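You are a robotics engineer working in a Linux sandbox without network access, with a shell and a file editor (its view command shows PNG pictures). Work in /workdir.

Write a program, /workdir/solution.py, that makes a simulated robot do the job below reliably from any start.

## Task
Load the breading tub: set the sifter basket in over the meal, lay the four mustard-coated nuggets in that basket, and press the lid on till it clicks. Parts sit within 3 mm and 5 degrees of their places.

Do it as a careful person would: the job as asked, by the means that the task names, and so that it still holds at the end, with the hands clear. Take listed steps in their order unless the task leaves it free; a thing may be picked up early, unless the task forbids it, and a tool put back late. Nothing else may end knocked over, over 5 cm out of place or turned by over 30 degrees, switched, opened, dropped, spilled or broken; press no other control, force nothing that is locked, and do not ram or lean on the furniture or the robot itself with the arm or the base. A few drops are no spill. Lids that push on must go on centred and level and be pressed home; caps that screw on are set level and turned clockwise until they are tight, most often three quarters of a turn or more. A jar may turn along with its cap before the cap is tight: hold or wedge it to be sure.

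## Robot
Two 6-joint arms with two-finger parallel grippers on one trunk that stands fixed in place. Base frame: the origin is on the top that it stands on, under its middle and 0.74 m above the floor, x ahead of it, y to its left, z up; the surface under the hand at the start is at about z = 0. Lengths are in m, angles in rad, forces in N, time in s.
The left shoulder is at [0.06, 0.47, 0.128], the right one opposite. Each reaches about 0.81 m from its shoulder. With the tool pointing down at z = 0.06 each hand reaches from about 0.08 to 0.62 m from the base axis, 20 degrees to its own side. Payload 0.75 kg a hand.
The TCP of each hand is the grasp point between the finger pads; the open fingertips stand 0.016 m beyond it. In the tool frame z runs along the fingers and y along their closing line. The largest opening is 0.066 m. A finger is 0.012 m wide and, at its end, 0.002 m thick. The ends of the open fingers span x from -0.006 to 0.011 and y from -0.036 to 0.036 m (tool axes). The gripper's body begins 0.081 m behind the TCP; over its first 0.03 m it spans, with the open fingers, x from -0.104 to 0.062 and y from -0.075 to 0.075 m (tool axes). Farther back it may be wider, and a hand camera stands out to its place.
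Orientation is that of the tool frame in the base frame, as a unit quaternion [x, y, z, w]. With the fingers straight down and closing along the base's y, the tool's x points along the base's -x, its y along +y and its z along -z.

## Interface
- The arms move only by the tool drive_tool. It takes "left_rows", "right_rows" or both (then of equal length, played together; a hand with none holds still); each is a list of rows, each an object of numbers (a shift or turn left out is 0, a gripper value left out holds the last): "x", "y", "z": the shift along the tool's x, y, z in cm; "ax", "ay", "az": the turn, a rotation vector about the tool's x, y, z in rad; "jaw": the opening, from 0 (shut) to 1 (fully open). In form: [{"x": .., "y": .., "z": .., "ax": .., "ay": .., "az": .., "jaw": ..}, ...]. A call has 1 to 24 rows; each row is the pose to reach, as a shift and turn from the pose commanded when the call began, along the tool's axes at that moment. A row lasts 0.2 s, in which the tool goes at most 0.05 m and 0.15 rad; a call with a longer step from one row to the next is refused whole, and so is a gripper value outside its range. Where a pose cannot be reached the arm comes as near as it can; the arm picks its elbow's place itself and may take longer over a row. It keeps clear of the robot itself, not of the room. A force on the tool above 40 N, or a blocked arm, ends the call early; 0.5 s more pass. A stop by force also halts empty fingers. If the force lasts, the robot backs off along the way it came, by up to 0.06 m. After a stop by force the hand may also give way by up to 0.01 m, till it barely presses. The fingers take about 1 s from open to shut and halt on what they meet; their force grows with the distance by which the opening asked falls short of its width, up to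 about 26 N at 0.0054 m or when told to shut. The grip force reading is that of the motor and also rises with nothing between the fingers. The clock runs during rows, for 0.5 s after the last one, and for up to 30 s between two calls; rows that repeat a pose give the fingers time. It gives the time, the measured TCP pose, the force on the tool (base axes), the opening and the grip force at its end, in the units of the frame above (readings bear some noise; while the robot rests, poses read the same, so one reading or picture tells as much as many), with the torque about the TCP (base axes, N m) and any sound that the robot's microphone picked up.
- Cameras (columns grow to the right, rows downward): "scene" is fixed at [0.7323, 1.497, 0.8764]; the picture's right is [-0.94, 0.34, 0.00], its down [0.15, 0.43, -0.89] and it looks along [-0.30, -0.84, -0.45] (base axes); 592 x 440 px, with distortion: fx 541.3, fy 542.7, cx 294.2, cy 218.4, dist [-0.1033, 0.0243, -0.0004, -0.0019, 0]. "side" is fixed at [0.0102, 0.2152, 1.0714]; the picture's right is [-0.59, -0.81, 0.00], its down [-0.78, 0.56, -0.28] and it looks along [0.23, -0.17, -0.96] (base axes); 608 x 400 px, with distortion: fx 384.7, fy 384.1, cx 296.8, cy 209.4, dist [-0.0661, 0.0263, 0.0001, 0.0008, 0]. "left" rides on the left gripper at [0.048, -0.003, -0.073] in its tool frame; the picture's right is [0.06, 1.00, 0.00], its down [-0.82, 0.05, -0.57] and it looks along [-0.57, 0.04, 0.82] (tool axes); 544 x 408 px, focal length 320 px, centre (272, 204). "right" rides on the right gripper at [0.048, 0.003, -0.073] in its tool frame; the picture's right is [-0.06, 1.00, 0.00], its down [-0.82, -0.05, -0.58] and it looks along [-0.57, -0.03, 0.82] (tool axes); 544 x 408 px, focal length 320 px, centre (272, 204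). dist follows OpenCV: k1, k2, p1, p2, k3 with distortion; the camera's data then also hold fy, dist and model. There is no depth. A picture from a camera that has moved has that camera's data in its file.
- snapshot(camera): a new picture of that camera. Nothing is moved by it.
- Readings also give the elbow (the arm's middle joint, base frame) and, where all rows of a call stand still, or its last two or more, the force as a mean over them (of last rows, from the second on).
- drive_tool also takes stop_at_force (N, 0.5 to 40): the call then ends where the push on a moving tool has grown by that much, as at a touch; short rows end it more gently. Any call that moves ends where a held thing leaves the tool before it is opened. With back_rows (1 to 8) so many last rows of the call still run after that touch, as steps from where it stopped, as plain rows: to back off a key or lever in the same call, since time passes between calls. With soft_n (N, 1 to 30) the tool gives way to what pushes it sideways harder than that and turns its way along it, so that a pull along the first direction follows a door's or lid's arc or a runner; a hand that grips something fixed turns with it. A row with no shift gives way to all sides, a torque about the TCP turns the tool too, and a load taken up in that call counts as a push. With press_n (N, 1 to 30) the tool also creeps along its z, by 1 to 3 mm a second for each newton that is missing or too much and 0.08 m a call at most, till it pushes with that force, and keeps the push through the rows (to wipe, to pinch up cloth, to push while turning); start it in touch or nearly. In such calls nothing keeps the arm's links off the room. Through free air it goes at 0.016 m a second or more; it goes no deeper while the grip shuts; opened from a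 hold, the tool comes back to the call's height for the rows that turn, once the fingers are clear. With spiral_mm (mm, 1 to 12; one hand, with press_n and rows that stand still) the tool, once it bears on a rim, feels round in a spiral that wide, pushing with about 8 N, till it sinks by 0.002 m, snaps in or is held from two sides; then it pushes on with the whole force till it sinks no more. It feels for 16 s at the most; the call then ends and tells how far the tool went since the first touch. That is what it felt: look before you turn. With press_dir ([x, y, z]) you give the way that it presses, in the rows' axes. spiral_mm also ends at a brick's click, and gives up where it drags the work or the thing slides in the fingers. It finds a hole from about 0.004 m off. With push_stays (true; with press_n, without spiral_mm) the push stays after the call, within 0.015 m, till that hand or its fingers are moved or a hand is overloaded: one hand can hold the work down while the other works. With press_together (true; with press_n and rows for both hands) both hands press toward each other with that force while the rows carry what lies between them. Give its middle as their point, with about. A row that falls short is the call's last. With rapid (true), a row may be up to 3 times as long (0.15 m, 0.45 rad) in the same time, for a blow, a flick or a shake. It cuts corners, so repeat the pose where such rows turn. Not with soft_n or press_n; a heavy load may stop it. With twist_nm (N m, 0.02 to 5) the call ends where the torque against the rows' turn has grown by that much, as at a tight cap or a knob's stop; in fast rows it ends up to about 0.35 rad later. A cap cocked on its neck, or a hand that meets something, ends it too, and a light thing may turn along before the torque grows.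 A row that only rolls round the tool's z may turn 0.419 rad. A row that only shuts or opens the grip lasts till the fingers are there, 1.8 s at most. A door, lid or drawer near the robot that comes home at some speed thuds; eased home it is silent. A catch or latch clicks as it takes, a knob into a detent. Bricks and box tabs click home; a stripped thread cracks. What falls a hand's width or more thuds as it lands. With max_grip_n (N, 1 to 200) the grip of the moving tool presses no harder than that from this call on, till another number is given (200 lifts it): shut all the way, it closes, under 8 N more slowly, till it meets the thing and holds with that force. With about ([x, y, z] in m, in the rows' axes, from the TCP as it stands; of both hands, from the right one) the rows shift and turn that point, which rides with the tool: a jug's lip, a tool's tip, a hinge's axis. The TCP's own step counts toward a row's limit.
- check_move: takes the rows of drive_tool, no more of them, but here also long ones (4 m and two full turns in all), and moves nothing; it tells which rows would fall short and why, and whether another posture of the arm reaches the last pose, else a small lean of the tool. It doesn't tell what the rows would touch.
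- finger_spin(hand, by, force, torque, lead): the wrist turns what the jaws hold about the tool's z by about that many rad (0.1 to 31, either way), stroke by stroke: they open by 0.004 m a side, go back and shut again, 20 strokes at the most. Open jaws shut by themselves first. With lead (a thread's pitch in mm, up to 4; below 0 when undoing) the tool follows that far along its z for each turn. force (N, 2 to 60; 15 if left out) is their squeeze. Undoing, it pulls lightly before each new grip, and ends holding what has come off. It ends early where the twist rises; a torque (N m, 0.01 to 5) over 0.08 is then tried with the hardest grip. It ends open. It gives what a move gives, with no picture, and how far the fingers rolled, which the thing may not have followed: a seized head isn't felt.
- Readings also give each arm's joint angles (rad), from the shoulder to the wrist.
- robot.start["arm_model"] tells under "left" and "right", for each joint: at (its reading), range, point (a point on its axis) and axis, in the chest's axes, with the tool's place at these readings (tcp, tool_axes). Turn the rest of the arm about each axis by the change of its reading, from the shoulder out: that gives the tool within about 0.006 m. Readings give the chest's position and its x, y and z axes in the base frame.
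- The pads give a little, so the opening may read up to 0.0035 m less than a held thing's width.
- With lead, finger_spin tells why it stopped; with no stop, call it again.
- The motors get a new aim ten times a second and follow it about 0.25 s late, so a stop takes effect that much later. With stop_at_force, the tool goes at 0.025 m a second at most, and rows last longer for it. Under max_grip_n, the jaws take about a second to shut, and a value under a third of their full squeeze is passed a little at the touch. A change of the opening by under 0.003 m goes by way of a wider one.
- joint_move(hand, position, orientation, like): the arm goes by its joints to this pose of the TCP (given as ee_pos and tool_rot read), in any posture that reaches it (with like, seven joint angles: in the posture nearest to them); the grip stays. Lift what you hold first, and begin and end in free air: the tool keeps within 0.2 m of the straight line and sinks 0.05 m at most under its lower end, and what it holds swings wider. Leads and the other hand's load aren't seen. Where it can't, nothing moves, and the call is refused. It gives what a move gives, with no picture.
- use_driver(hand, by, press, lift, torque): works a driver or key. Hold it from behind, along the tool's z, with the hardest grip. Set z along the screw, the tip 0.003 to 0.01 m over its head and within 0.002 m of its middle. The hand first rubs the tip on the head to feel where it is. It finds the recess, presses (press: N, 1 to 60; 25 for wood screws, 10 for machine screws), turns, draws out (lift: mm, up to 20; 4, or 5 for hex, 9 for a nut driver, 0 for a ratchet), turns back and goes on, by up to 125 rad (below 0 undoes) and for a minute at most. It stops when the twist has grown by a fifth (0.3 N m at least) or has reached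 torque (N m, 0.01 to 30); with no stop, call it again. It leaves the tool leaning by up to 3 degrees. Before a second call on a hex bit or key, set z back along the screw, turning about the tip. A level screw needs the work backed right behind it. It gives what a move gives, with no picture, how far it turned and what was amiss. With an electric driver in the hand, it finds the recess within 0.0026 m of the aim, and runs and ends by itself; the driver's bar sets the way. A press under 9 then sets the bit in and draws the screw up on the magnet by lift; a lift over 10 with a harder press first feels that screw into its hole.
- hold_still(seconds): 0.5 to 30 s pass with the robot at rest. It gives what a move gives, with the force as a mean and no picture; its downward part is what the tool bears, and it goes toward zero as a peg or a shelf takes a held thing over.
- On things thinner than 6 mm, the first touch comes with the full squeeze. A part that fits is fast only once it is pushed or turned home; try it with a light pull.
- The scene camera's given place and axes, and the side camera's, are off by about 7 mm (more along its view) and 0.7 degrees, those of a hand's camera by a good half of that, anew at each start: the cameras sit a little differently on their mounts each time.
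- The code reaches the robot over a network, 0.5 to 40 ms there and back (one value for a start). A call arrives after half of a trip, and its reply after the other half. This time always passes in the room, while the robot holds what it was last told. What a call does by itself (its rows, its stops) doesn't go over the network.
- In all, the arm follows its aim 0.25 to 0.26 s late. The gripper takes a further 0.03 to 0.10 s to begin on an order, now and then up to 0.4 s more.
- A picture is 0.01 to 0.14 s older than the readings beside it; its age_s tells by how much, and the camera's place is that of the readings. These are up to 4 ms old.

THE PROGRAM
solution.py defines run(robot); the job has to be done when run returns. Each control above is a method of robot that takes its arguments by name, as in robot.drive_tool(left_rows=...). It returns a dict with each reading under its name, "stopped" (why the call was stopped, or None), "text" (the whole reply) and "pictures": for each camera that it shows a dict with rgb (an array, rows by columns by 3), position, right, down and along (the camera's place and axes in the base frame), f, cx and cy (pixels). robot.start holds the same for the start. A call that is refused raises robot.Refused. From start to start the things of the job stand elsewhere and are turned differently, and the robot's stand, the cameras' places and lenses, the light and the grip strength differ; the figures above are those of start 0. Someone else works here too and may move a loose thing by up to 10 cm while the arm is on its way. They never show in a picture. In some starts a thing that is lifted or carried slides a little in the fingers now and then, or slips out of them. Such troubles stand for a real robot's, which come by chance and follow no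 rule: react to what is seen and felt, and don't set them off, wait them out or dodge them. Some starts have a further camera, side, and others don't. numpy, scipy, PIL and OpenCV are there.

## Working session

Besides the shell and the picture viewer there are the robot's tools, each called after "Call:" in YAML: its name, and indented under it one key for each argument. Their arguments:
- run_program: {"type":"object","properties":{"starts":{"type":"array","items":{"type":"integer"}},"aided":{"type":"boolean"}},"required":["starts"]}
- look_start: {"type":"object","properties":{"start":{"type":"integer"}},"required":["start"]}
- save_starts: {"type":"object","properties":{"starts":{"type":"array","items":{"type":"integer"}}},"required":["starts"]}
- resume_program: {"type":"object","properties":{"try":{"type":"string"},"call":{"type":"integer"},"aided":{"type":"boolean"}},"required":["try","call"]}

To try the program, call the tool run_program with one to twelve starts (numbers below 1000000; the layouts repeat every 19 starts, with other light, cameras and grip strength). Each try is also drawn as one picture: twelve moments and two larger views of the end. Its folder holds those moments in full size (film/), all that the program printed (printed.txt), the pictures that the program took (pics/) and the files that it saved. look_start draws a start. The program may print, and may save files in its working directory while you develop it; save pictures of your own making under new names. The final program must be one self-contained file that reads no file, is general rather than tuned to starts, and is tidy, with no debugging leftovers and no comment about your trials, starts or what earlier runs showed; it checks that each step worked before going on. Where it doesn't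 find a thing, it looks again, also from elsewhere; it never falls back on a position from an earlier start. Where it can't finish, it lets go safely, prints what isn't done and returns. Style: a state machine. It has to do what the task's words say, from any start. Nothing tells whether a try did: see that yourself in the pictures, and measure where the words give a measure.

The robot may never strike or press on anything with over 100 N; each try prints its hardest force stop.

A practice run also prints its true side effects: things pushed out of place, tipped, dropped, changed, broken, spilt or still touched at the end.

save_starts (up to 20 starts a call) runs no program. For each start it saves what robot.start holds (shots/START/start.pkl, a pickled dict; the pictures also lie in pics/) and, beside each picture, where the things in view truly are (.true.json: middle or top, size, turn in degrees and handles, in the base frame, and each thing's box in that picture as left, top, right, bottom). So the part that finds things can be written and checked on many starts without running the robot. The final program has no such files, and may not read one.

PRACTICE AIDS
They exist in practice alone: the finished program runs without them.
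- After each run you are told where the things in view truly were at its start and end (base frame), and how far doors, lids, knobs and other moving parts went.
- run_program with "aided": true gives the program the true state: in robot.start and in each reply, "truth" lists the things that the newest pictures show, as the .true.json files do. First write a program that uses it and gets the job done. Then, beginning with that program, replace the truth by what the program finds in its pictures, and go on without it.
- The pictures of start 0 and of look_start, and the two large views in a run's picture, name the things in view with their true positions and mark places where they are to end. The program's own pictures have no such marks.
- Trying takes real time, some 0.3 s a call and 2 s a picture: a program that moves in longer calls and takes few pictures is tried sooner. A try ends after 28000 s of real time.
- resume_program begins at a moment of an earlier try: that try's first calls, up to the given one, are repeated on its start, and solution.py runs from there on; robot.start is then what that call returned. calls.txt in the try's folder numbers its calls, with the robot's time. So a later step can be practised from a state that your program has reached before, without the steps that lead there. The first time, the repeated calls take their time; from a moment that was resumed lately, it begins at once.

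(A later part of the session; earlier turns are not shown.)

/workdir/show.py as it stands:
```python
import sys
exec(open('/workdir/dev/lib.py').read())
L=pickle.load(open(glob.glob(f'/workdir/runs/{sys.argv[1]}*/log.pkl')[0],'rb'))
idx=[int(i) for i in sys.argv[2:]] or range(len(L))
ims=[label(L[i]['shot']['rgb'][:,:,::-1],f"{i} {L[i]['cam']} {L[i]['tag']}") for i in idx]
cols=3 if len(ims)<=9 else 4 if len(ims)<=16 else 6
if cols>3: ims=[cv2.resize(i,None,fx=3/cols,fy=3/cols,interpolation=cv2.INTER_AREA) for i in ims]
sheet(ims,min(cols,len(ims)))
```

Call:
run_program:
  starts: [39,41,51,53]
  aided: true

```text
start 39: the program ran to its end; ended at 624 s after 415 calls; force stops 0; side effects: none; picture: runs/013_start39/film.png
truly, at the start (base frame, m): breading tub middle [0.355, 0.015, 0.046], turned -85.0 degrees; sifter basket middle [0.237, 0.257, 0.032], turned 127.0 degrees; mustard-coated catfish nugget middle [0.224, -0.235, 0.011], turned 118.0 degrees; mustard-coated catfish nugget middle [0.491, -0.277, 0.011], turned 32.0 degrees; mustard-coated catfish nugget middle [0.394, -0.196, 0.016], turned 2.0 degrees; mustard-coated catfish nugget middle [0.401, -0.121, 0.011], turned -92.0 degrees; breading tub lid middle [0.321, 0.539, 0.027], turned 15.0 degrees; square glass dish middle [0.355, -0.255, 0.014], turned -90.0 degrees; breading tub leaflet middle [0.601, -0.01, 0.133], turned -89.0 degrees; green drying board middle [0.358, 0.365, 0.004], turned -94.0 degrees
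truly, at the end (base frame, m): breading tub middle [0.355, 0.015, 0.046], turned -85.0 degrees; sifter basket middle [0.355, 0.015, 0.062], turned 120.0 degrees; mustard-coated catfish nugget middle [0.346, 0.057, 0.053], turned 172.0 degrees; mustard-coated catfish nugget middle [0.491, -0.277, 0.011], turned 32.0 degrees; mustard-coated catfish nugget middle [0.31, 0.003, 0.053], turned -60.0 degrees; mustard-coated catfish nugget middle [0.347, -0.102, 0.011], turned -94.0 degrees; breading tub lid middle [0.321, 0.539, 0.027], turned 15.0 degrees; green drying board middle [0.358, 0.365, 0.004], turned -94.0 degrees; square glass dish middle [0.355, -0.255, 0.014], turned -90.0 degrees
[27 t=171] TAKE_NUGGET: the right hand was stopped (stopped in row 4 (right hand): the held thing left the tool; the commanded pose is now the measured one)
[27 t=177] LAY_NUGGET: the nugget has slipped out
[31 t=218] TAKE_NUGGET: the right hand was stopped (stopped in row 3 (right hand): the held thing left the tool; the commanded pose is now the measured one)
[31 t=224] LAY_NUGGET: the nugget has slipped out
[35 t=269] TAKE_NUGGET: the right hand was stopped (stopped in row 4 (right hand): the held thing left the tool; the commanded pose is now the measured one)
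[35 t=275] LAY_NUGGET: the nugget has slipped out
[39 t=316] TAKE_NUGGET: the right hand was stopped (stopped in row 3 (right hand): the held thing left the tool; the commanded pose is now the measured one)
[39 t=322] LAY_NUGGET: the nugget has slipped out
[43 t=354] TAKE_NUGGET: the nugget isn't where it was
[47 t=393] TAKE_NUGGET: the fingers met something on their way round the nugget
[59 t=499] TAKE_NUGGET: the right hand was stopped (stopped in row 3 (right hand): the held thing left the tool; the commanded pose is now the measured one)
[59 t=505] LAY_NUGGET: the nugget has slipped out
[63 t=550] TAKE_NUGGET: the right hand was stopped (stopped in row 4 (right hand): the held thing left the tool; the commanded pose is now the measured one)
[63 t=556] LAY_NUGGET: the nugget has slipped out
[67 t=597] TAKE_NUGGET: the right hand was stopped (stopped in row 4 (right hand): the held thing left the tool; the commanded pose is now the measured one)
[67 t=597] Not done: lay 2 more nugget(s) in it; press the lid on
pictures 68 cpu 87

start 41: the program ran to its end; ended at 475 s after 335 calls; force stops 0; side effects: none; picture: runs/013_start41/film.png
truly, at the start (base frame, m): breading tub middle [0.386, -0.116, 0.046], turned 73.0 degrees; sifter basket middle [0.363, 0.121, 0.032], turned 164.0 degrees; mustard-coated catfish nugget middle [0.29, -0.283, 0.016], turned 58.0 degrees; mustard-coated catfish nugget middle [0.294, -0.361, 0.016], turned 0.0 degrees; mustard-coated catfish nugget middle [0.383, -0.486, 0.011], turned 7.0 degrees; mustard-coated catfish nugget middle [0.475, -0.284, 0.011], turned 172.0 degrees; breading tub lid middle [0.312, 0.417, 0.026], turned 141.0 degrees; square glass dish middle [0.355, -0.355, 0.014], turned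 -90.0 degrees; green drying board middle [0.359, 0.241, 0.004], turned -91.0 degrees; breading tub leaflet middle [0.615, -0.095, 0.133], turned -90.0 degrees
truly, at the end (base frame, m): breading tub middle [0.385, -0.114, 0.046], turned 72.0 degrees; sifter basket middle [0.386, -0.115, 0.062], turned 128.0 degrees; mustard-coated catfish nugget middle [0.425, -0.116, 0.05], turned -46.0 degrees; mustard-coated catfish nugget middle [0.391, -0.069, 0.053], turned -52.0 degrees; mustard-coated catfish nugget middle [0.342, -0.109, 0.053], turned 115.0 degrees; mustard-coated catfish nugget middle [0.383, -0.155, 0.053], turned 68.0 degrees; breading tub lid middle [0.385, -0.114, 0.104], turned 70.0 degrees; square glass dish middle [0.351, -0.332, 0.014], turned -92.0 degrees; green drying board middle [0.359, 0.241, 0.004], turned -91.0 degrees; breading tub leaflet middle [0.615, -0.095, 0.133], turned -90.0 degrees
[32 t=161] LAY_NUGGET: the nugget has slipped out
pictures 84 cpu 70

start 51: the program ran to its end; ended at 630 s after 403 calls; force stops 0; side effects: none; picture: runs/013_start51/film.png
truly, at the start (base frame, m): breading tub middle [0.264, 0.024, 0.046], turned -178.0 degrees; sifter basket middle [0.232, 0.269, 0.031], turned -1.0 degrees; mustard-coated catfish nugget middle [0.283, -0.108, 0.011], turned -80.0 degrees; mustard-coated catfish nugget middle [0.221, -0.324, 0.011], turned 159.0 degrees; mustard-coated catfish nugget middle [0.411, 0.04, 0.011], turned -76.0 degrees; mustard-coated catfish nugget middle [0.325, -0.386, 0.011], turned 59.0 degrees; breading tub lid middle [0.343, 0.49, 0.028], turned 11.0 degrees; green drying board middle [0.347, 0.345, 0.004], turned -90.0 degrees; square glass dish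 middle [0.355, -0.255, 0.014], turned -90.0 degrees; breading tub leaflet middle [0.607, -0.099, 0.133], turned -89.0 degrees
truly, at the end (base frame, m): breading tub middle [0.264, 0.024, 0.046], turned -178.0 degrees; sifter basket middle [0.263, 0.023, 0.062], turned -15.0 degrees; mustard-coated catfish nugget middle [0.225, -0.006, 0.053], turned 114.0 degrees; mustard-coated catfish nugget middle [0.239, 0.062, 0.053], turned -154.0 degrees; mustard-coated catfish nugget middle [0.284, -0.014, 0.053], turned -5.0 degrees; mustard-coated catfish nugget middle [0.303, 0.043, 0.053], turned 55.0 degrees; breading tub lid middle [0.264, 0.024, 0.104], turned -60.0 degrees; green drying board middle [0.347, 0.345, 0.004], turned -90.0 degrees; square glass dish middle [0.36, -0.252, 0.014], turned -90.0 degrees; breading tub leaflet middle [0.607, -0.099, 0.133], turned -89.0 degrees
[51 t=303] TAKE_NUGGET: the nugget isn't where it was
[60 t=383] LAY_NUGGET: the basket isn't where it was
[64 t=414] LAY_NUGGET: the basket isn't where it was
[69 t=450] LAY_NUGGET: the basket isn't where it was
[73 t=481] LAY_NUGGET: the basket isn't where it was
[77 t=513] LAY_NUGGET: the basket isn't where it was
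pictures 96 cpu 127

start 53: the program ran to its end; ended at 426 s after 369 calls; force stops 0; side effects: none; picture: runs/013_start53/film.png
truly, at the start (base frame, m): breading tub middle [0.332, -0.094, 0.046], turned 83.0 degrees; sifter basket middle [0.213, 0.147, 0.032], turned -75.0 degrees; mustard-coated catfish nugget middle [0.153, -0.056, 0.011], turned 115.0 degrees; mustard-coated catfish nugget middle [0.3, -0.293, 0.016], turned -111.0 degrees; mustard-coated catfish nugget middle [0.447, -0.385, 0.011], turned 172.0 degrees; mustard-coated catfish nugget middle [0.179, -0.447, 0.011], turned -175.0 degrees; breading tub lid middle [0.325, 0.422, 0.028], turned -127.0 degrees; square glass dish middle [0.305, -0.355, 0.014], turned -90.0 degrees; breading tub leaflet middle [0.566, -0.086, 0.133], turned -92.0 degrees; green drying board middle [0.299, 0.283, 0.004], turned -86.0 degrees
truly, at the end (base frame, m): breading tub middle [0.332, -0.094, 0.046], turned 84.0 degrees; sifter basket middle [0.332, -0.094, 0.062], turned -90.0 degrees; mustard-coated catfish nugget middle [0.153, -0.056, 0.011], turned 115.0 degrees; mustard-coated catfish nugget middle [0.325, -0.05, 0.053], turned -43.0 degrees; mustard-coated catfish nugget middle [0.375, -0.085, 0.053], turned 135.0 degrees; mustard-coated catfish nugget middle [0.159, -0.456, 0.008], turned 15.0 degrees; breading tub lid middle [0.325, 0.422, 0.028], turned -127.0 degrees; square glass dish middle [0.305, -0.355, 0.014], turned -90.0 degrees; green drying board middle [0.299, 0.283, 0.004], turned -86.0 degrees; breading tub leaflet middle [0.566, -0.086, 0.133], turned -92.0 degrees
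[33 t=153] TAKE_NUGGET: the nugget isn't where it was
[46 t=246] TAKE_NUGGET: the right hand was stopped (stopped in row 3 (right hand): the held thing left the tool; the commanded pose is now the measured one)
[46 t=252] LAY_NUGGET: the nugget has slipped out
[48 t=266] TAKE_NUGGET: no hand finds room round a nugget
[50 t=282] TAKE_NUGGET: no hand finds room round a nugget
[52 t=298] TAKE_NUGGET: no hand finds room round a nugget
[54 t=314] TAKE_NUGGET: no hand finds room round a nugget
[56 t=330] TAKE_NUGGET: no hand finds room round a nugget
[58 t=346] TAKE_NUGGET: no hand finds room round a nugget
[60 t=362] TAKE_NUGGET: no hand finds room round a nugget
[62 t=378] TAKE_NUGGET: no hand finds room round a nugget
[64 t=394] TAKE_NUGGET: no hand finds room round a nugget
[66 t=410] TAKE_NUGGET: no hand finds room round a nugget
[67 t=422] Not done: lay 2 more nugget(s) in it; press the lid on
pictures 68 cpu 85
```

```bash
cd /workdir; sed -n '/^TAKE_NUGGET/,$p' runs/013_start39/trace.txt | cut -c1-170 | sed -n 1,135p
```

```text
TAKE_NUGGET t=73 cpu 11
   [16] nuggets_outside ['[ 389.5 -194. ] 90 s1.46', '[ 484. -275.] 135 s1.37', '[ 220.  -240.5] -150 s1.35', '[ 389.5 -123.5] 0 s1.25']
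   [17] nuggets_outside ['[ 398.5 -125. ] -5 s1.65', '[ 395.5 -198. ] 95 s1.40', '[ 492.5 -280. ] 130 s1.00']
   [17] dish [ 358. -261.] 3 s0.73
   [17] grasp right [ 395.5 -198.3   25.5] head 95 lean [-0.  0.] open 66 clear 14.5 cost 1.0
   [18] take_nugget ['[ 392.5 -197. ] 85 s0.78']
   [19] take_nugget ['[ 395.5 -196. ] 92 s0.83']
   [19] lower right short 0.0 miss [-0.2  0.5 -0.4] [0.6 0.4 2.1]
   [19] grip right 33.5 10.7
LAY_NUGGET t=106 cpu 16
   [20] look_past_nugget ['[-4. -2.] 3 s0.94']
   [20] place [-44.1 -11.4  26.2] head 30 lean [-0.  0.] open 44 clear 4.5 cost 2.3
   [21] look_past_nugget ['[-3. -1.] -3 s0.99']
   [21] lay_nugget basket [357.5  12.4  37.6] tilt 0.7 s0.74 n225
   [21] place [-44.1 -11.4  26.2] head 30 lean [-0.  0.] open 44 clear 4.5 cost 2.3
   [22] look_past_nugget ['[-3. -1.] -3 s1.00']
   [22] lay_nugget basket [357.3  13.   37.8] tilt 0.7 s0.65 n212
   [22] place [-44.1 -11.4  26.2] head 30 lean [-0.  0.] open 44 clear 4.5 cost 2.3
   [23] look_past_nugget ['[-4. -1.] 3 s1.01']
   [23] lay_nugget basket [357.3  12.7  37.7] tilt 0.8 s0.66 n215
   [23] place [-44.1 -11.4  26.2] head 30 lean [-0.  0.] open 44 clear 4.5 cost 2.3
   [23] lower right short 0.0 miss [-0.  -0.4  1.3] [-1.5 -1.5  1.7]
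ASSESS t=135 cpu 25
   [24] tub [356.   19.4  -0.7] 0.86 ['basket'] [ 0.2 -1.2 -1.7] tilt 0.3 true [ 0.  0. 38.] 0 laid ['47@-164 s1.17']
TAKE_NUGGET t=143 cpu 26
   [25] nuggets_outside ['[ 401.5 -124. ] 0 s1.79', '[281.5   4. ] -135 s0.69', '[ 486.5 -252. ] -90 s0.60']
   [25] dish [386.5 -53.5] 3 s0.53
   [25] grasp right [ 401.5 -123.2   26.6] head 90 lean [0.  9.7] open 66 clear 14.3 cost 5.2
   [26] take_nugget ['[ 401.5 -126. ] -5 s1.65']
   [27] take_nugget ['[ 401.5 -127. ] -2 s1.29']
   [27] lower right short 0.0 miss [ 0.7 -0.4  0.3] [-0.2 -0.1  3.1]
   [27] grip right 58.1 9.7
   [27] heard None stopped stopped in row 4 (right hand): the held thing left the tool; the commanded pose is now the measured one
!! TAKE_NUGGET: the right hand was stopped (stopped in row 4 (right hand): the held thing left the tool; the commanded pose is now the measured one)
RECOVER t=171 cpu 31
LAY_NUGGET t=177 cpu 31
!! LAY_NUGGET: the nugget has slipped out
RECOVER t=177 cpu 31
ASSESS t=183 cpu 31
   [28] tub [356.5  19.6  -0.9] 0.84 ['basket'] [ 0.2 -1.3 -1.8] tilt 0.4 true [ 0.  0. 38.] 0 laid ['47@-164 s1.16']
TAKE_NUGGET t=191 cpu 32
   [29] nuggets_outside ['[ 405.2 -124.6] 0 s1.79', '[ 487.2 -257.6] 110 s0.66']
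   [29] dish [385.7 -54.1] 4 s0.53
   [29] grasp right [ 405.2 -123.8   26.6] head 90 lean [0.  9.7] open 66 clear 12.9 cost 5.4
   [30] take_nugget ['[ 404.2 -126.6] -5 s1.63']
   [31] take_nugget ['[ 405.2 -126.6] -2 s1.24']
   [31] lower right short 0.0 miss [ 0.7 -0.4  0.8] [ 0.5 -0.4  2.1]
   [31] grip right 57.1 10.2
   [31] heard None stopped stopped in row 3 (right hand): the held thing left the tool; the commanded pose is now the measured one
!! TAKE_NUGGET: the right hand was stopped (stopped in row 3 (right hand): the held thing left the tool; the commanded pose is now the measured one)
RECOVER t=218 cpu 37
LAY_NUGGET t=224 cpu 37
!! LAY_NUGGET: the nugget has slipped out
RECOVER t=224 cpu 37
ASSESS t=230 cpu 37
   [32] tub [356.3  19.5  -0.8] 0.83 ['basket'] [ 0.2 -1.3 -1.8] tilt 0.4 true [ 0.  0. 38.] 0 laid ['47@-164 s1.16']
TAKE_NUGGET t=238 cpu 38
   [33] nuggets_outside ['[ 408.6 -123.5] -5 s1.75', '[295.6   5.5] -70 s0.57']
   [33] dish [383.1 -53. ] 4 s0.51
   [33] grasp right [ 408.7 -122.7   26.6] head 85 lean [0.8 9.7] open 66 clear 9.4 cost 5.3
   [34] take_nugget ['[ 407.6 -125.5] -5 s1.63']
   [35] take_nugget ['[ 408.6 -125.5] -2 s1.31']
   [35] lower right short 0.0 miss [ 0.3 -0.3  1. ] [ 0.5 -0.3  3.1]
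   [35] grip right 56.7 10.2
   [35] heard None stopped stopped in row 4 (right hand): the held thing left the tool; the commanded pose is now the measured one
!! TAKE_NUGGET: the right hand was stopped (stopped in row 4 (right hand): the held thing left the tool; the commanded pose is now the measured one)
RECOVER t=269 cpu 43
LAY_NUGGET t=275 cpu 43
!! LAY_NUGGET: the nugget has slipped out
RECOVER t=275 cpu 43
ASSESS t=281 cpu 43
   [36] tub [356.4  19.7  -0.8] 0.85 ['basket'] [ 0.2 -1.3 -1.8] tilt 0.4 true [ 0.  0. 38.] 0 laid ['47@-164 s1.14']
TAKE_NUGGET t=289 cpu 44
   [37] nuggets_outside ['[ 411.2 -124. ] -5 s1.80', '[ 487.2 -257. ] 110 s0.63']
   [37] dish [387.2 -53.5] 3 s0.51
   [37] grasp right [ 411.3 -123.2   26.6] head 85 lean [0.8 9.7] open 66 clear 10.9 cost 5.3
   [38] take_nugget ['[ 411.2 -126. ] -5 s1.56']
   [39] take_nugget ['[ 411.2 -126. ] -2 s1.02']
   [39] lower right short 0.0 miss [ 0.  -0.   0.8] [ 0.1 -1.2  2.3]
   [39] grip right 57.4 10.3
   [39] heard None stopped stopped in row 3 (right hand): the held thing left the tool; the commanded pose is now the measured one
!! TAKE_NUGGET: the right hand was stopped (stopped in row 3 (right hand): the held thing left the tool; the commanded pose is now the measured one)
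RECOVER t=316 cpu 49
LAY_NUGGET t=322 cpu 49
!! LAY_NUGGET: the nugget has slipped out
RECOVER t=322 cpu 49
ASSESS t=327 cpu 49
   [40] tub [356.5  19.5  -0.8] 0.86 ['basket'] [ 0.1 -1.3 -1.8] tilt 0.3 true [ 0.  0. 38.] 0 laid ['47@-164 s1.16']
TAKE_NUGGET t=336 cpu 50
   [41] nuggets_outside ['[ 413.4 -123.4] -5 s1.76']
   [41] dish [384.9 -54.4] 4 s0.51
   [41] grasp right [ 413.4 -122.5   26.6] head 85 lean [0.8 9.7] open 66 clear 10.7 cost 5.3
   [42] take_nugget ['[ 412.4 -124.4] -5 s1.66']
   [43] take_nugget []
!! TAKE_NUGGET: the nugget isn't where it was
RECOVER t=354 cpu 55
ASSESS t=360 cpu 55
   [44] tub [356.2  19.7  -0.9] 0.83 ['basket'] [ 0.2 -1.3 -1.8] tilt 0.4 true [ 0.  0. 38.] 0 laid ['47@-164 s1.18']
TAKE_NUGGET t=368 cpu 55
   [45] nuggets_outside ['[ 490.2 -280. ] 125 s1.88']
   [45] dish None
   [45] grasp right [ 493.5 -284.7   20.5] head -55 lean [-0.  0.] open 66 clear 10.4 cost 1.2
   [46] take_nugget ['[ 490.2 -280. ] 125 s1.09']
   [47] take_nugget ['[ 490.2 -279. ] 125 s1.09']
   [47] lower right short 24.2 miss [-0.1 -0.1 24.2] [-3.8 -1.8 21.7]
!! TAKE_NUGGET: the fingers met something on their way round the nugget
RECOVER t=393 cpu 59
ASSESS t=400 cpu 59
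   [48] tub [356.3  19.8  -0.5] 0.84 ['basket'] [ 0.2 -1.3 -1.8] tilt 0.4 true [ 0.  0. 38.] 0 laid ['47@-164 s1.17']
TAKE_NUGGET t=408 cpu 60
   [49] nuggets_outside ['[ 225.  -238.5] -150 s1.74', '[ 323.  -111.5] -100 s0.56']
   [49] dish [ 358.5 -255. ] 3 s0.68
   [49] grasp right [ 228.4 -236.7   21.6] head 19 lean [9.2 3.1] open 56 clear 8.3 cost 2.0
   [50] take_nugget ['[ 227.  -239.5] -150 s1.17']
   [51] take_nugget ['[ 227.  -238.5] -150 s1.12']
   [51] lower right short 0.0 miss [ 0.4 -0.5  1.2] [0.1 0.  2.1]
   [51] grip right 34.6 9.3
LAY_NUGGET t=436 cpu 65
   [52] look_past_nugget ['[0. 2.] 3 s0.81']
   [52] place [-12.   44.8  33.4] head 75 lean [ 6.1 15.3] open 46 clear 5.3 cost 1.9
   [53] look_past_nugget ['[0. 1.] 7 s0.88']
   [53] lay_nugget basket [360.4  11.2  39.1] tilt 1.2 s0.74 n86
   [53] place [-12.   44.9  33.4] head 75 lean [ 6.1 15.3] open 46 clear 5.3 cost 1.9
   [54] look_past_nugget ['[0. 1.] 7 s0.93']
   [54] lay_nugget basket [359.7  11.6  38.1] tilt 0.7 s0.76 n135
   [54] place [-12.   44.9  33.4] head 75 lean [ 6.1 15.3] open 46 clear 5.3 cost 1.9
   [55] look_past_nugget ['[0. 1.] 7 s0.89']
   [55] lay_nugget basket [359.7  11.9  38.2] tilt 1.1 s0.70 n128
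   [55] place [-12.   44.9  33.4] head 76 lean [ 6.1 15.3] open 46 clear 5.2 cost 1.9
   [55] lower right short 0.0 miss [-1.  -0.4  0.9] [1.2 1.7 1.9]
ASSESS t=459 cpu 69
   [56] tub [356.3  19.4  -0.6] 0.93 ['basket'] [ 0.2 -1.3 -1.7] tilt 0.5 true [ 0.  0. 38.] 0 laid ['47@-164 s1.20', '43@103 s1.11']
TAKE_NUGGET t=467 cpu 70
   [57] nuggets_outside ['[ 340.  -105.5] -5 s1.84', '[283.    8.5] -75 s0.68']
   [57] dish [379.  -51.5] 3 s0.61
```

```bash
cd /workdir; python show.py 013_start39 25 26 27 29 30 31 45 46 47
```

```text
(no output)
```

View /workdir/tmp/a.png

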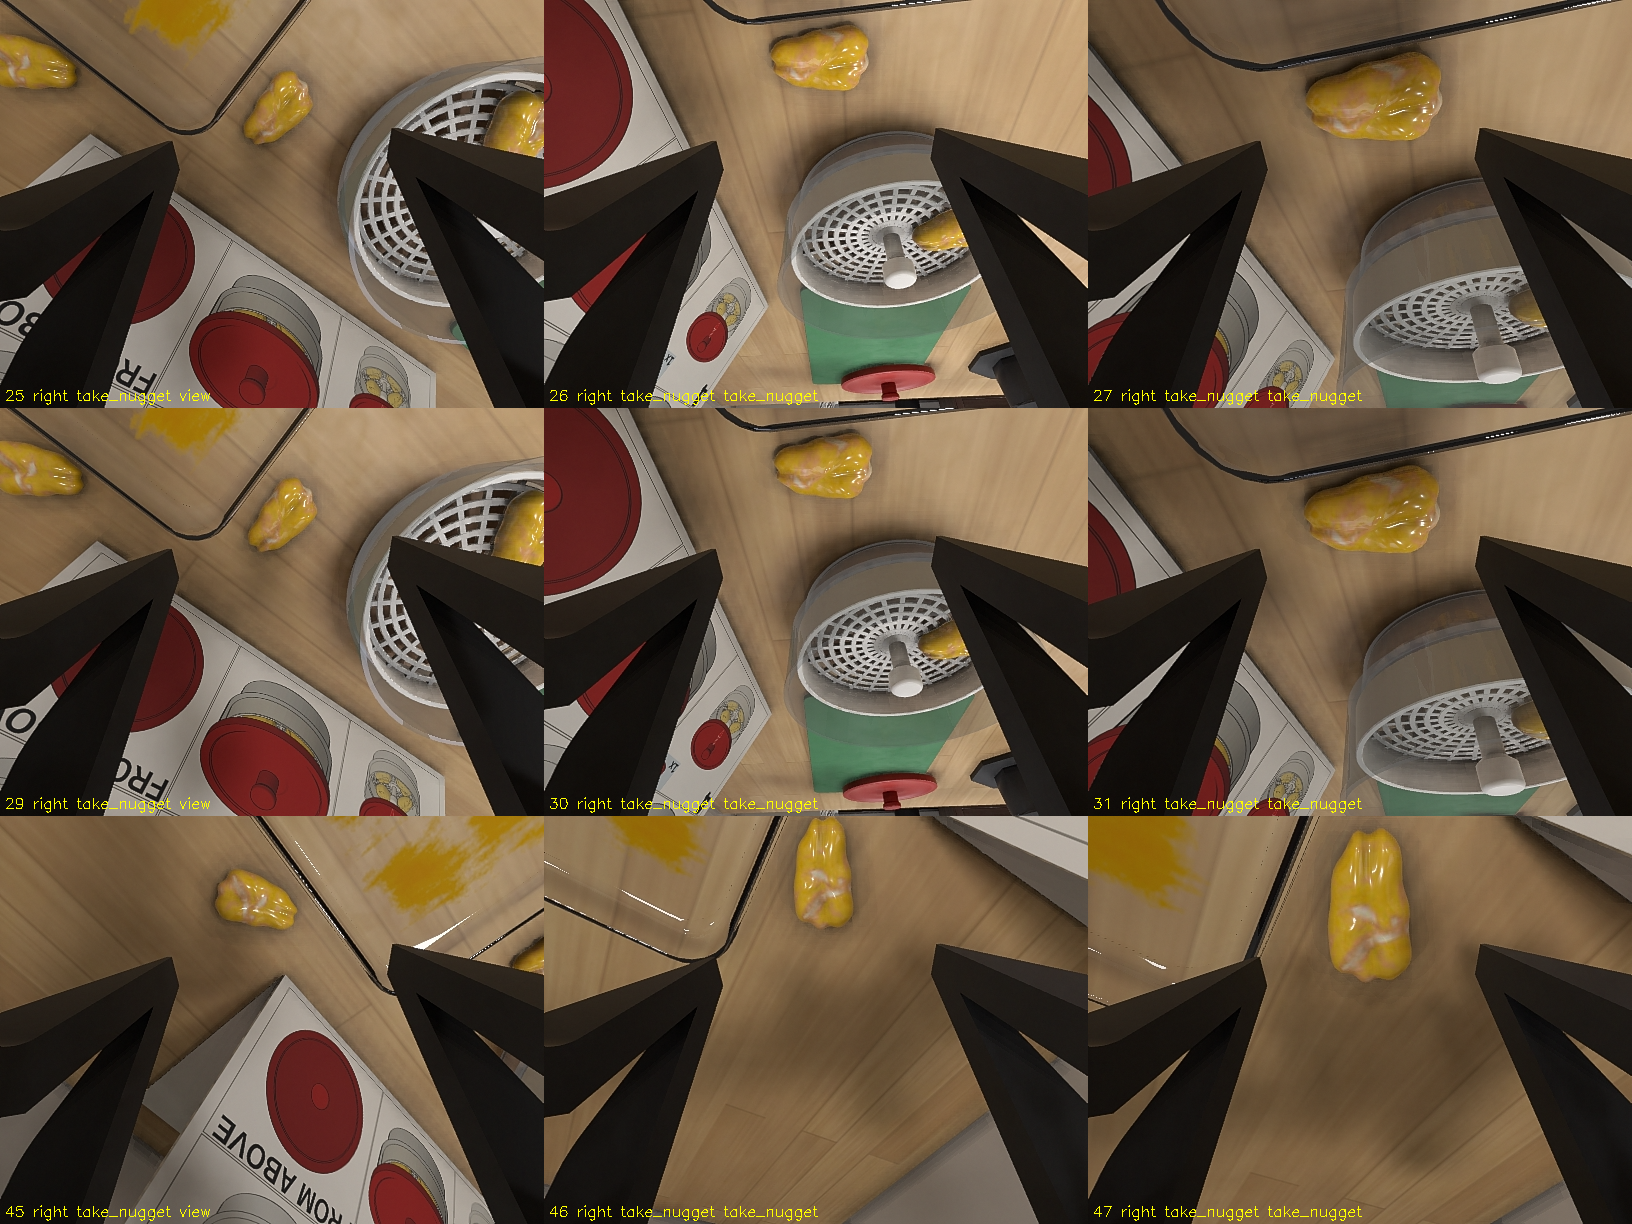

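```bash
cd /workdir; sed -n '/^TAKE_NUGGET/,$p' runs/013_start53/trace.txt | cut -c1-170 | grep -v "look_past\|lay_nugget basket\|place" | sed -n 1,75p; echo; grep -n "" runs/013_start41/trace.txt | sed -n '/^[0-9]*:TAKE_NUGGET/,$p' | cut -c1-170 | grep -v "look_past\|lay_nugget basket\|place" | cut -d: -f2- | head -70
```

```text
TAKE_NUGGET t=83 cpu 11
   [22] nuggets_outside ['[ 313.  -300.5] -15 s1.10', '[ 458.5 -396.5] -120 s0.87']
   [23] nuggets_outside ['[ 307.  -295.5] -20 s1.19']
   [23] dish [ 313. -360.] -0 s0.74
   [23] grasp right [ 314.9 -300.    28.3] head -20 lean [-6.8  9.8] open 42 clear 7.5 cost 4.2
   [24] take_nugget ['[ 303.  -296.5] -25 s0.98']
   [25] take_nugget ['[ 301.  -293.5] -22 s0.99']
   [25] lower right short 0.0 miss [-0.4 -0.7 -0.9] [1.3 1.  2.5]
   [25] grip right 31.0 9.6
LAY_NUGGET t=111 cpu 16
   [29] lower right short 0.0 miss [ 0.5  0.  -1.1] [ 0.  -1.2  2.5]
ASSESS t=136 cpu 22
   [30] tub [341.6 -94.7  -0.9] 0.96 ['basket'] [-0.5 -0.3 -2.1] tilt 2.7 true [ 0.  0. 38.] 0 laid ['46@97 s0.98']
TAKE_NUGGET t=138 cpu 23
   [31] nuggets_outside ['[ 450.5 -392.5] -100 s1.87']
   [31] dish [ 513.5 -419.5] -0 s0.53
   [31] grasp right [ 453.  -378.2   25.7] head 80 lean [-1.7 -9.6] open 42 clear 6.6 cost 3.5
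   [32] take_nugget ['[ 451.5 -388.5] -100 s1.67']
   [33] take_nugget []
!! TAKE_NUGGET: the nugget isn't where it was
RECOVER t=153 cpu 27
ASSESS t=160 cpu 27
   [34] tub [342.4 -94.4  -0.3] 0.92 ['basket'] [-0.4 -0.2 -2.1] tilt 2.6 true [ 0.  0. 38.] 0 laid ['46@99 s0.96']
TAKE_NUGGET t=164 cpu 28
   [35] nuggets_outside ['[ 471.5 -346.5] -100 s1.87']
   [35] dish [ 512.  -418.5] -2 s0.50
   [35] grasp right [ 472.5 -340.9   25.5] head 80 lean [-0.  0.] open 56 clear 8.0 cost 0.5
   [36] take_nugget ['[ 470.5 -343.5] -100 s1.69']
   [37] take_nugget ['[ 469.5 -341.5] -97 s1.29']
   [37] lower right short 0.0 miss [-0.2  0.  -0.3] [1.6 0.6 2.5]
   [37] grip right 31.5 9.5
LAY_NUGGET t=191 cpu 31
   [41] lower right short 0.0 miss [-0.6 -0.   3.2] [-0.9 -1.8  5.3]
ASSESS t=218 cpu 39
   [42] tub [341.3 -94.9  -0.5] 0.96 ['basket'] [-0.5 -0.3 -2.1] tilt 2.5 true [ 0.  0. 38.] 0 laid ['44@12 s1.07', '46@97 s0.98']
TAKE_NUGGET t=220 cpu 40
   [43] nuggets_outside ['[ 182.5 -459.5] -90 s1.80']
   [44] nuggets_outside ['[ 183.5 -456.5] -85 s1.85']
   [44] dish [ 311. -362.] 1 s0.59
   [44] grasp right [ 188.  -456.1   20.7] head 5 lean [-9.7 -0.8] open 66 clear 11.1 cost 4.3
   [45] take_nugget ['[ 182.5 -455.5] -85 s1.12']
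   [46] take_nugget ['[ 181.5 -452.5] -85 s1.11']
   [46] lower right short 0.0 miss [2.3 0.1 1. ] [0.2 0.4 3. ]
   [46] grip right 58.8 10.0
   [46] heard None stopped stopped in row 3 (right hand): the held thing left the tool; the commanded pose is now the measured one
!! TAKE_NUGGET: the right hand was stopped (stopped in row 3 (right hand): the held thing left the tool; the commanded pose is now the measured one)
RECOVER t=246 cpu 44
LAY_NUGGET t=252 cpu 44
!! LAY_NUGGET: the nugget has slipped out
RECOVER t=252 cpu 44
ASSESS t=257 cpu 44
   [47] tub [342.6 -94.7  -0.2] 0.92 ['basket'] [-0.4 -0.2 -2. ] tilt 2.5 true [ 0.  0. 38.] 0 laid ['44@12 s1.07', '46@99 s0.97']
TAKE_NUGGET t=261 cpu 45
   [48] nuggets_outside ['[ 165.2 -465.1] -75 s1.79']
   [48] dish [ 312.2 -363.1] -0 s0.48
!! TAKE_NUGGET: no hand finds room round a nugget
RECOVER t=266 cpu 48
ASSESS t=273 cpu 48
   [49] tub [342.7 -94.7  -0.2] 0.94 ['basket'] [-0.4 -0.2 -2. ] tilt 2.7 true [ 0.  0. 38.] 0 laid ['44@12 s1.07', '45@98 s0.97']
TAKE_NUGGET t=277 cpu 49
   [50] nuggets_outside ['[ 164.2 -466.1] -75 s1.78']
   [50] dish [ 309.7 -364.1] -0 s0.56
!! TAKE_NUGGET: no hand finds room round a nugget
RECOVER t=282 cpu 52
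ASSESS t=288 cpu 52
   [51] tub [342.6 -94.7  -0.2] 0.92 ['basket'] [-0.4 -0.2 -2. ] tilt 2.7 true [ 0.  0. 38.] 0 laid ['44@12 s1.07', '46@99 s0.96']
TAKE_NUGGET t=293 cpu 52
   [52] nuggets_outside ['[ 164.2 -466.1] -75 s1.77']
   [52] dish [ 311.2 -364.1] -0 s0.55
!! TAKE_NUGGET: no hand finds room round a nugget
RECOVER t=298 cpu 56
ASSESS t=305 cpu 56
   [53] tub [342.3 -94.8  -0.4] 0.93 ['basket'] [-0.4 -0.2 -2. ] tilt 2.7 true [ 0.  0. 38.] 0 laid ['44@12 s1.06', '46@97 s0.96']
TAKE_NUGGET t=309 cpu 57
   [54] nuggets_outside ['[ 164.2 -466.1] -75 s1.76']

TAKE_NUGGET t=120 cpu 13
   [28] nuggets_outside ['[ 302.5 -278. ] 150 s1.32', '[ 305.5 -354.5] 90 s1.17', '[ 491.5 -276.5] -105 s0.98', '[ 394. -485.] 105 s0.80']
   [29] nuggets_outside ['[ 301.5 -355. ] 85 s1.37', '[ 296.5 -277. ] 150 s1.37']
   [29] dish [ 364.  -350.5] 1 s0.62
   [29] grasp right [ 293.9 -275.1   26.6] head -7 lean [ 9.7 -1.2] open 66 clear 4.1 cost 6.3
   [30] take_nugget ['[ 296.5 -274. ] 155 s1.22']
   [31] take_nugget ['[ 292.5 -275. ] 155 s1.10']
   [31] lower right short 0.0 miss [ 0.5 -0.4  0.5] [0.2 0.8 3.4]
   [31] grip right 40.2 9.7
   [31] heard thud stopped None
LAY_NUGGET t=153 cpu 18
!! LAY_NUGGET: the nugget has slipped out
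RECOVER t=161 cpu 19
ASSESS t=167 cpu 19
   [33] tub [ 394.  -106.9   -0.3] 0.84 ['basket'] [ 0.4 -0.7 -1.8] tilt 2.6 true [ 0. -1. 38.] 0 laid []
TAKE_NUGGET t=172 cpu 20
   [34] nuggets_outside []
   [35] nuggets_outside ['[ 300.5 -394. ] 85 s1.57', '[ 285.5 -333. ] 135 s1.53', '[ 391.5 -484. ] 95 s0.73']
   [35] dish [ 359. -330.] -2 s0.82
   [35] grasp right [ 295.6 -340.9   28.5] head -45 lean [-4.9 -4.9] open 48 clear 6.0 cost 3.7
   [36] take_nugget ['[ 285.5 -334. ] 130 s1.54']
   [37] take_nugget ['[ 283.5 -336. ] 127 s1.38']
   [37] lower right short 0.0 miss [1.2 0.2 1.5] [0.5 0.9 3.1]
   [37] grip right 34.5 9.7
LAY_NUGGET t=200 cpu 25
   [41] lower right short 0.0 miss [-0.2  0.5 -1. ] [1.9 1.1 2.7]
ASSESS t=223 cpu 27
   [42] tub [ 393.8 -107.    -0.1] 0.78 ['basket'] [ 0.5 -0.7 -1.8] tilt 2.5 true [ 0. -1. 38.] 0 laid ['41@-1 s1.16']
TAKE_NUGGET t=224 cpu 28
   [43] nuggets_outside ['[ 300.5 -395. ] 85 s1.46']
   [43] dish [ 359. -332.] -2 s0.97
   [43] grasp right [ 300.5 -395.3   25.5] head 85 lean [-0.  0.] open 48 clear 8.0 cost 0.8
   [44] take_nugget ['[ 298.5 -395. ] 85 s1.31']
   [45] take_nugget ['[ 295.5 -395. ] 88 s1.35']
   [45] lower right short 0.0 miss [-0.6 -0.4 -0.3] [2.3 0.7 0.9]
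   [45] grip right 33.9 9.8
LAY_NUGGET t=252 cpu 32
   [49] lower right short 0.0 miss [ 0.3 -0.1  2. ] [ 3.6  5.5 -2.1]
ASSESS t=276 cpu 38
   [50] tub [ 393.4 -106.3   -0. ] 0.82 ['basket'] [ 0.5 -0.8 -1.9] tilt 2.6 true [ 0. -1. 38.] 0 laid ['41@-1 s1.15', '47@85 s0.97']
TAKE_NUGGET t=277 cpu 38
   [51] nuggets_outside ['[ 389.5 -497. ] 95 s1.86']
   [51] dish None
   [51] grasp right [ 390.  -502.7   20.5] head -85 lean [-0.  0.] open 66 clear 31.3 cost 0.4
   [52] take_nugget ['[ 388.5 -498. ] 95 s1.17']
   [53] take_nugget ['[ 386.5 -496. ] 95 s1.18']
   [53] lower right short 0.0 miss [-0.8 -0.3  0.8] [2.2 0.1 3. ]
   [53] grip right 33.6 9.8
LAY_NUGGET t=305 cpu 42
   [57] lower right short 0.0 miss [0.4 0.7 1.6] [0.2 1.3 3.1]
ASSESS t=335 cpu 50
   [58] tub [ 393.8 -106.1   -0.1] 0.83 ['basket'] [ 0.4 -0.8 -1.9] tilt 2.6 true [ 0. -1. 38.] 0 laid ['41@-1 s1.15', '44@172 s1.06', '47@85 s0.97']
TAKE_NUGGET t=337 cpu 51
   [59] nuggets_outside ['[ 481.5 -281.5] -100 s1.62']
   [59] dish [ 355.5 -332.5] -0 s0.50
   [59] grasp right [ 480.7 -281.4   21.6] head 170 lean [-9.6  1.7] open 66 clear 7.2 cost 6.0
   [60] take_nugget ['[ 482.5 -284.5] -95 s1.11']
   [61] take_nugget ['[ 479.5 -283.5] -92 s1.01']
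   [61] lower right short 0.0 miss [-0.4 -0.4  0.3] [1.7 0.3 2.6]
   [61] grip right 58.6 9.5
LAY_NUGGET t=365 cpu 55
   [65] lower right short 0.0 miss [ 1.  -0.5  0.3] [1.  1.2 5.3]
ASSESS t=393 cpu 62
   [66] tub [ 393.6 -106.2   -0.2] 0.81 ['basket'] [ 0.4 -0.8 -1.9] tilt 2.6 true [ 0. -1. 38.] 0 laid ['41@-1 s1.13', '44@172 s1.06', '40@-93 s1.04', '47@85 s0.97']
TAKE_LID t=396 cpu 63
   [67] locate lid [319.2 425.6   6.6] tilt 7.8 s0.73 n88
   [68] take_round lid [318.  413.8  11.5] tilt 6.3 s1.00 n71
   [69] take_round lid [315.7 412.7   9. ] tilt 6.0 s1.00 n67
   [69] lower left short 0.0 miss [ 3.5 -2.3  3.8] [-3.9  1.   0.9]
   [69] grip left 31.7 33.6
```

```bash
cd /workdir; python show.py 013_start53 31 32 33 44 45 46 48 50 52
```

```text
(no output)
```

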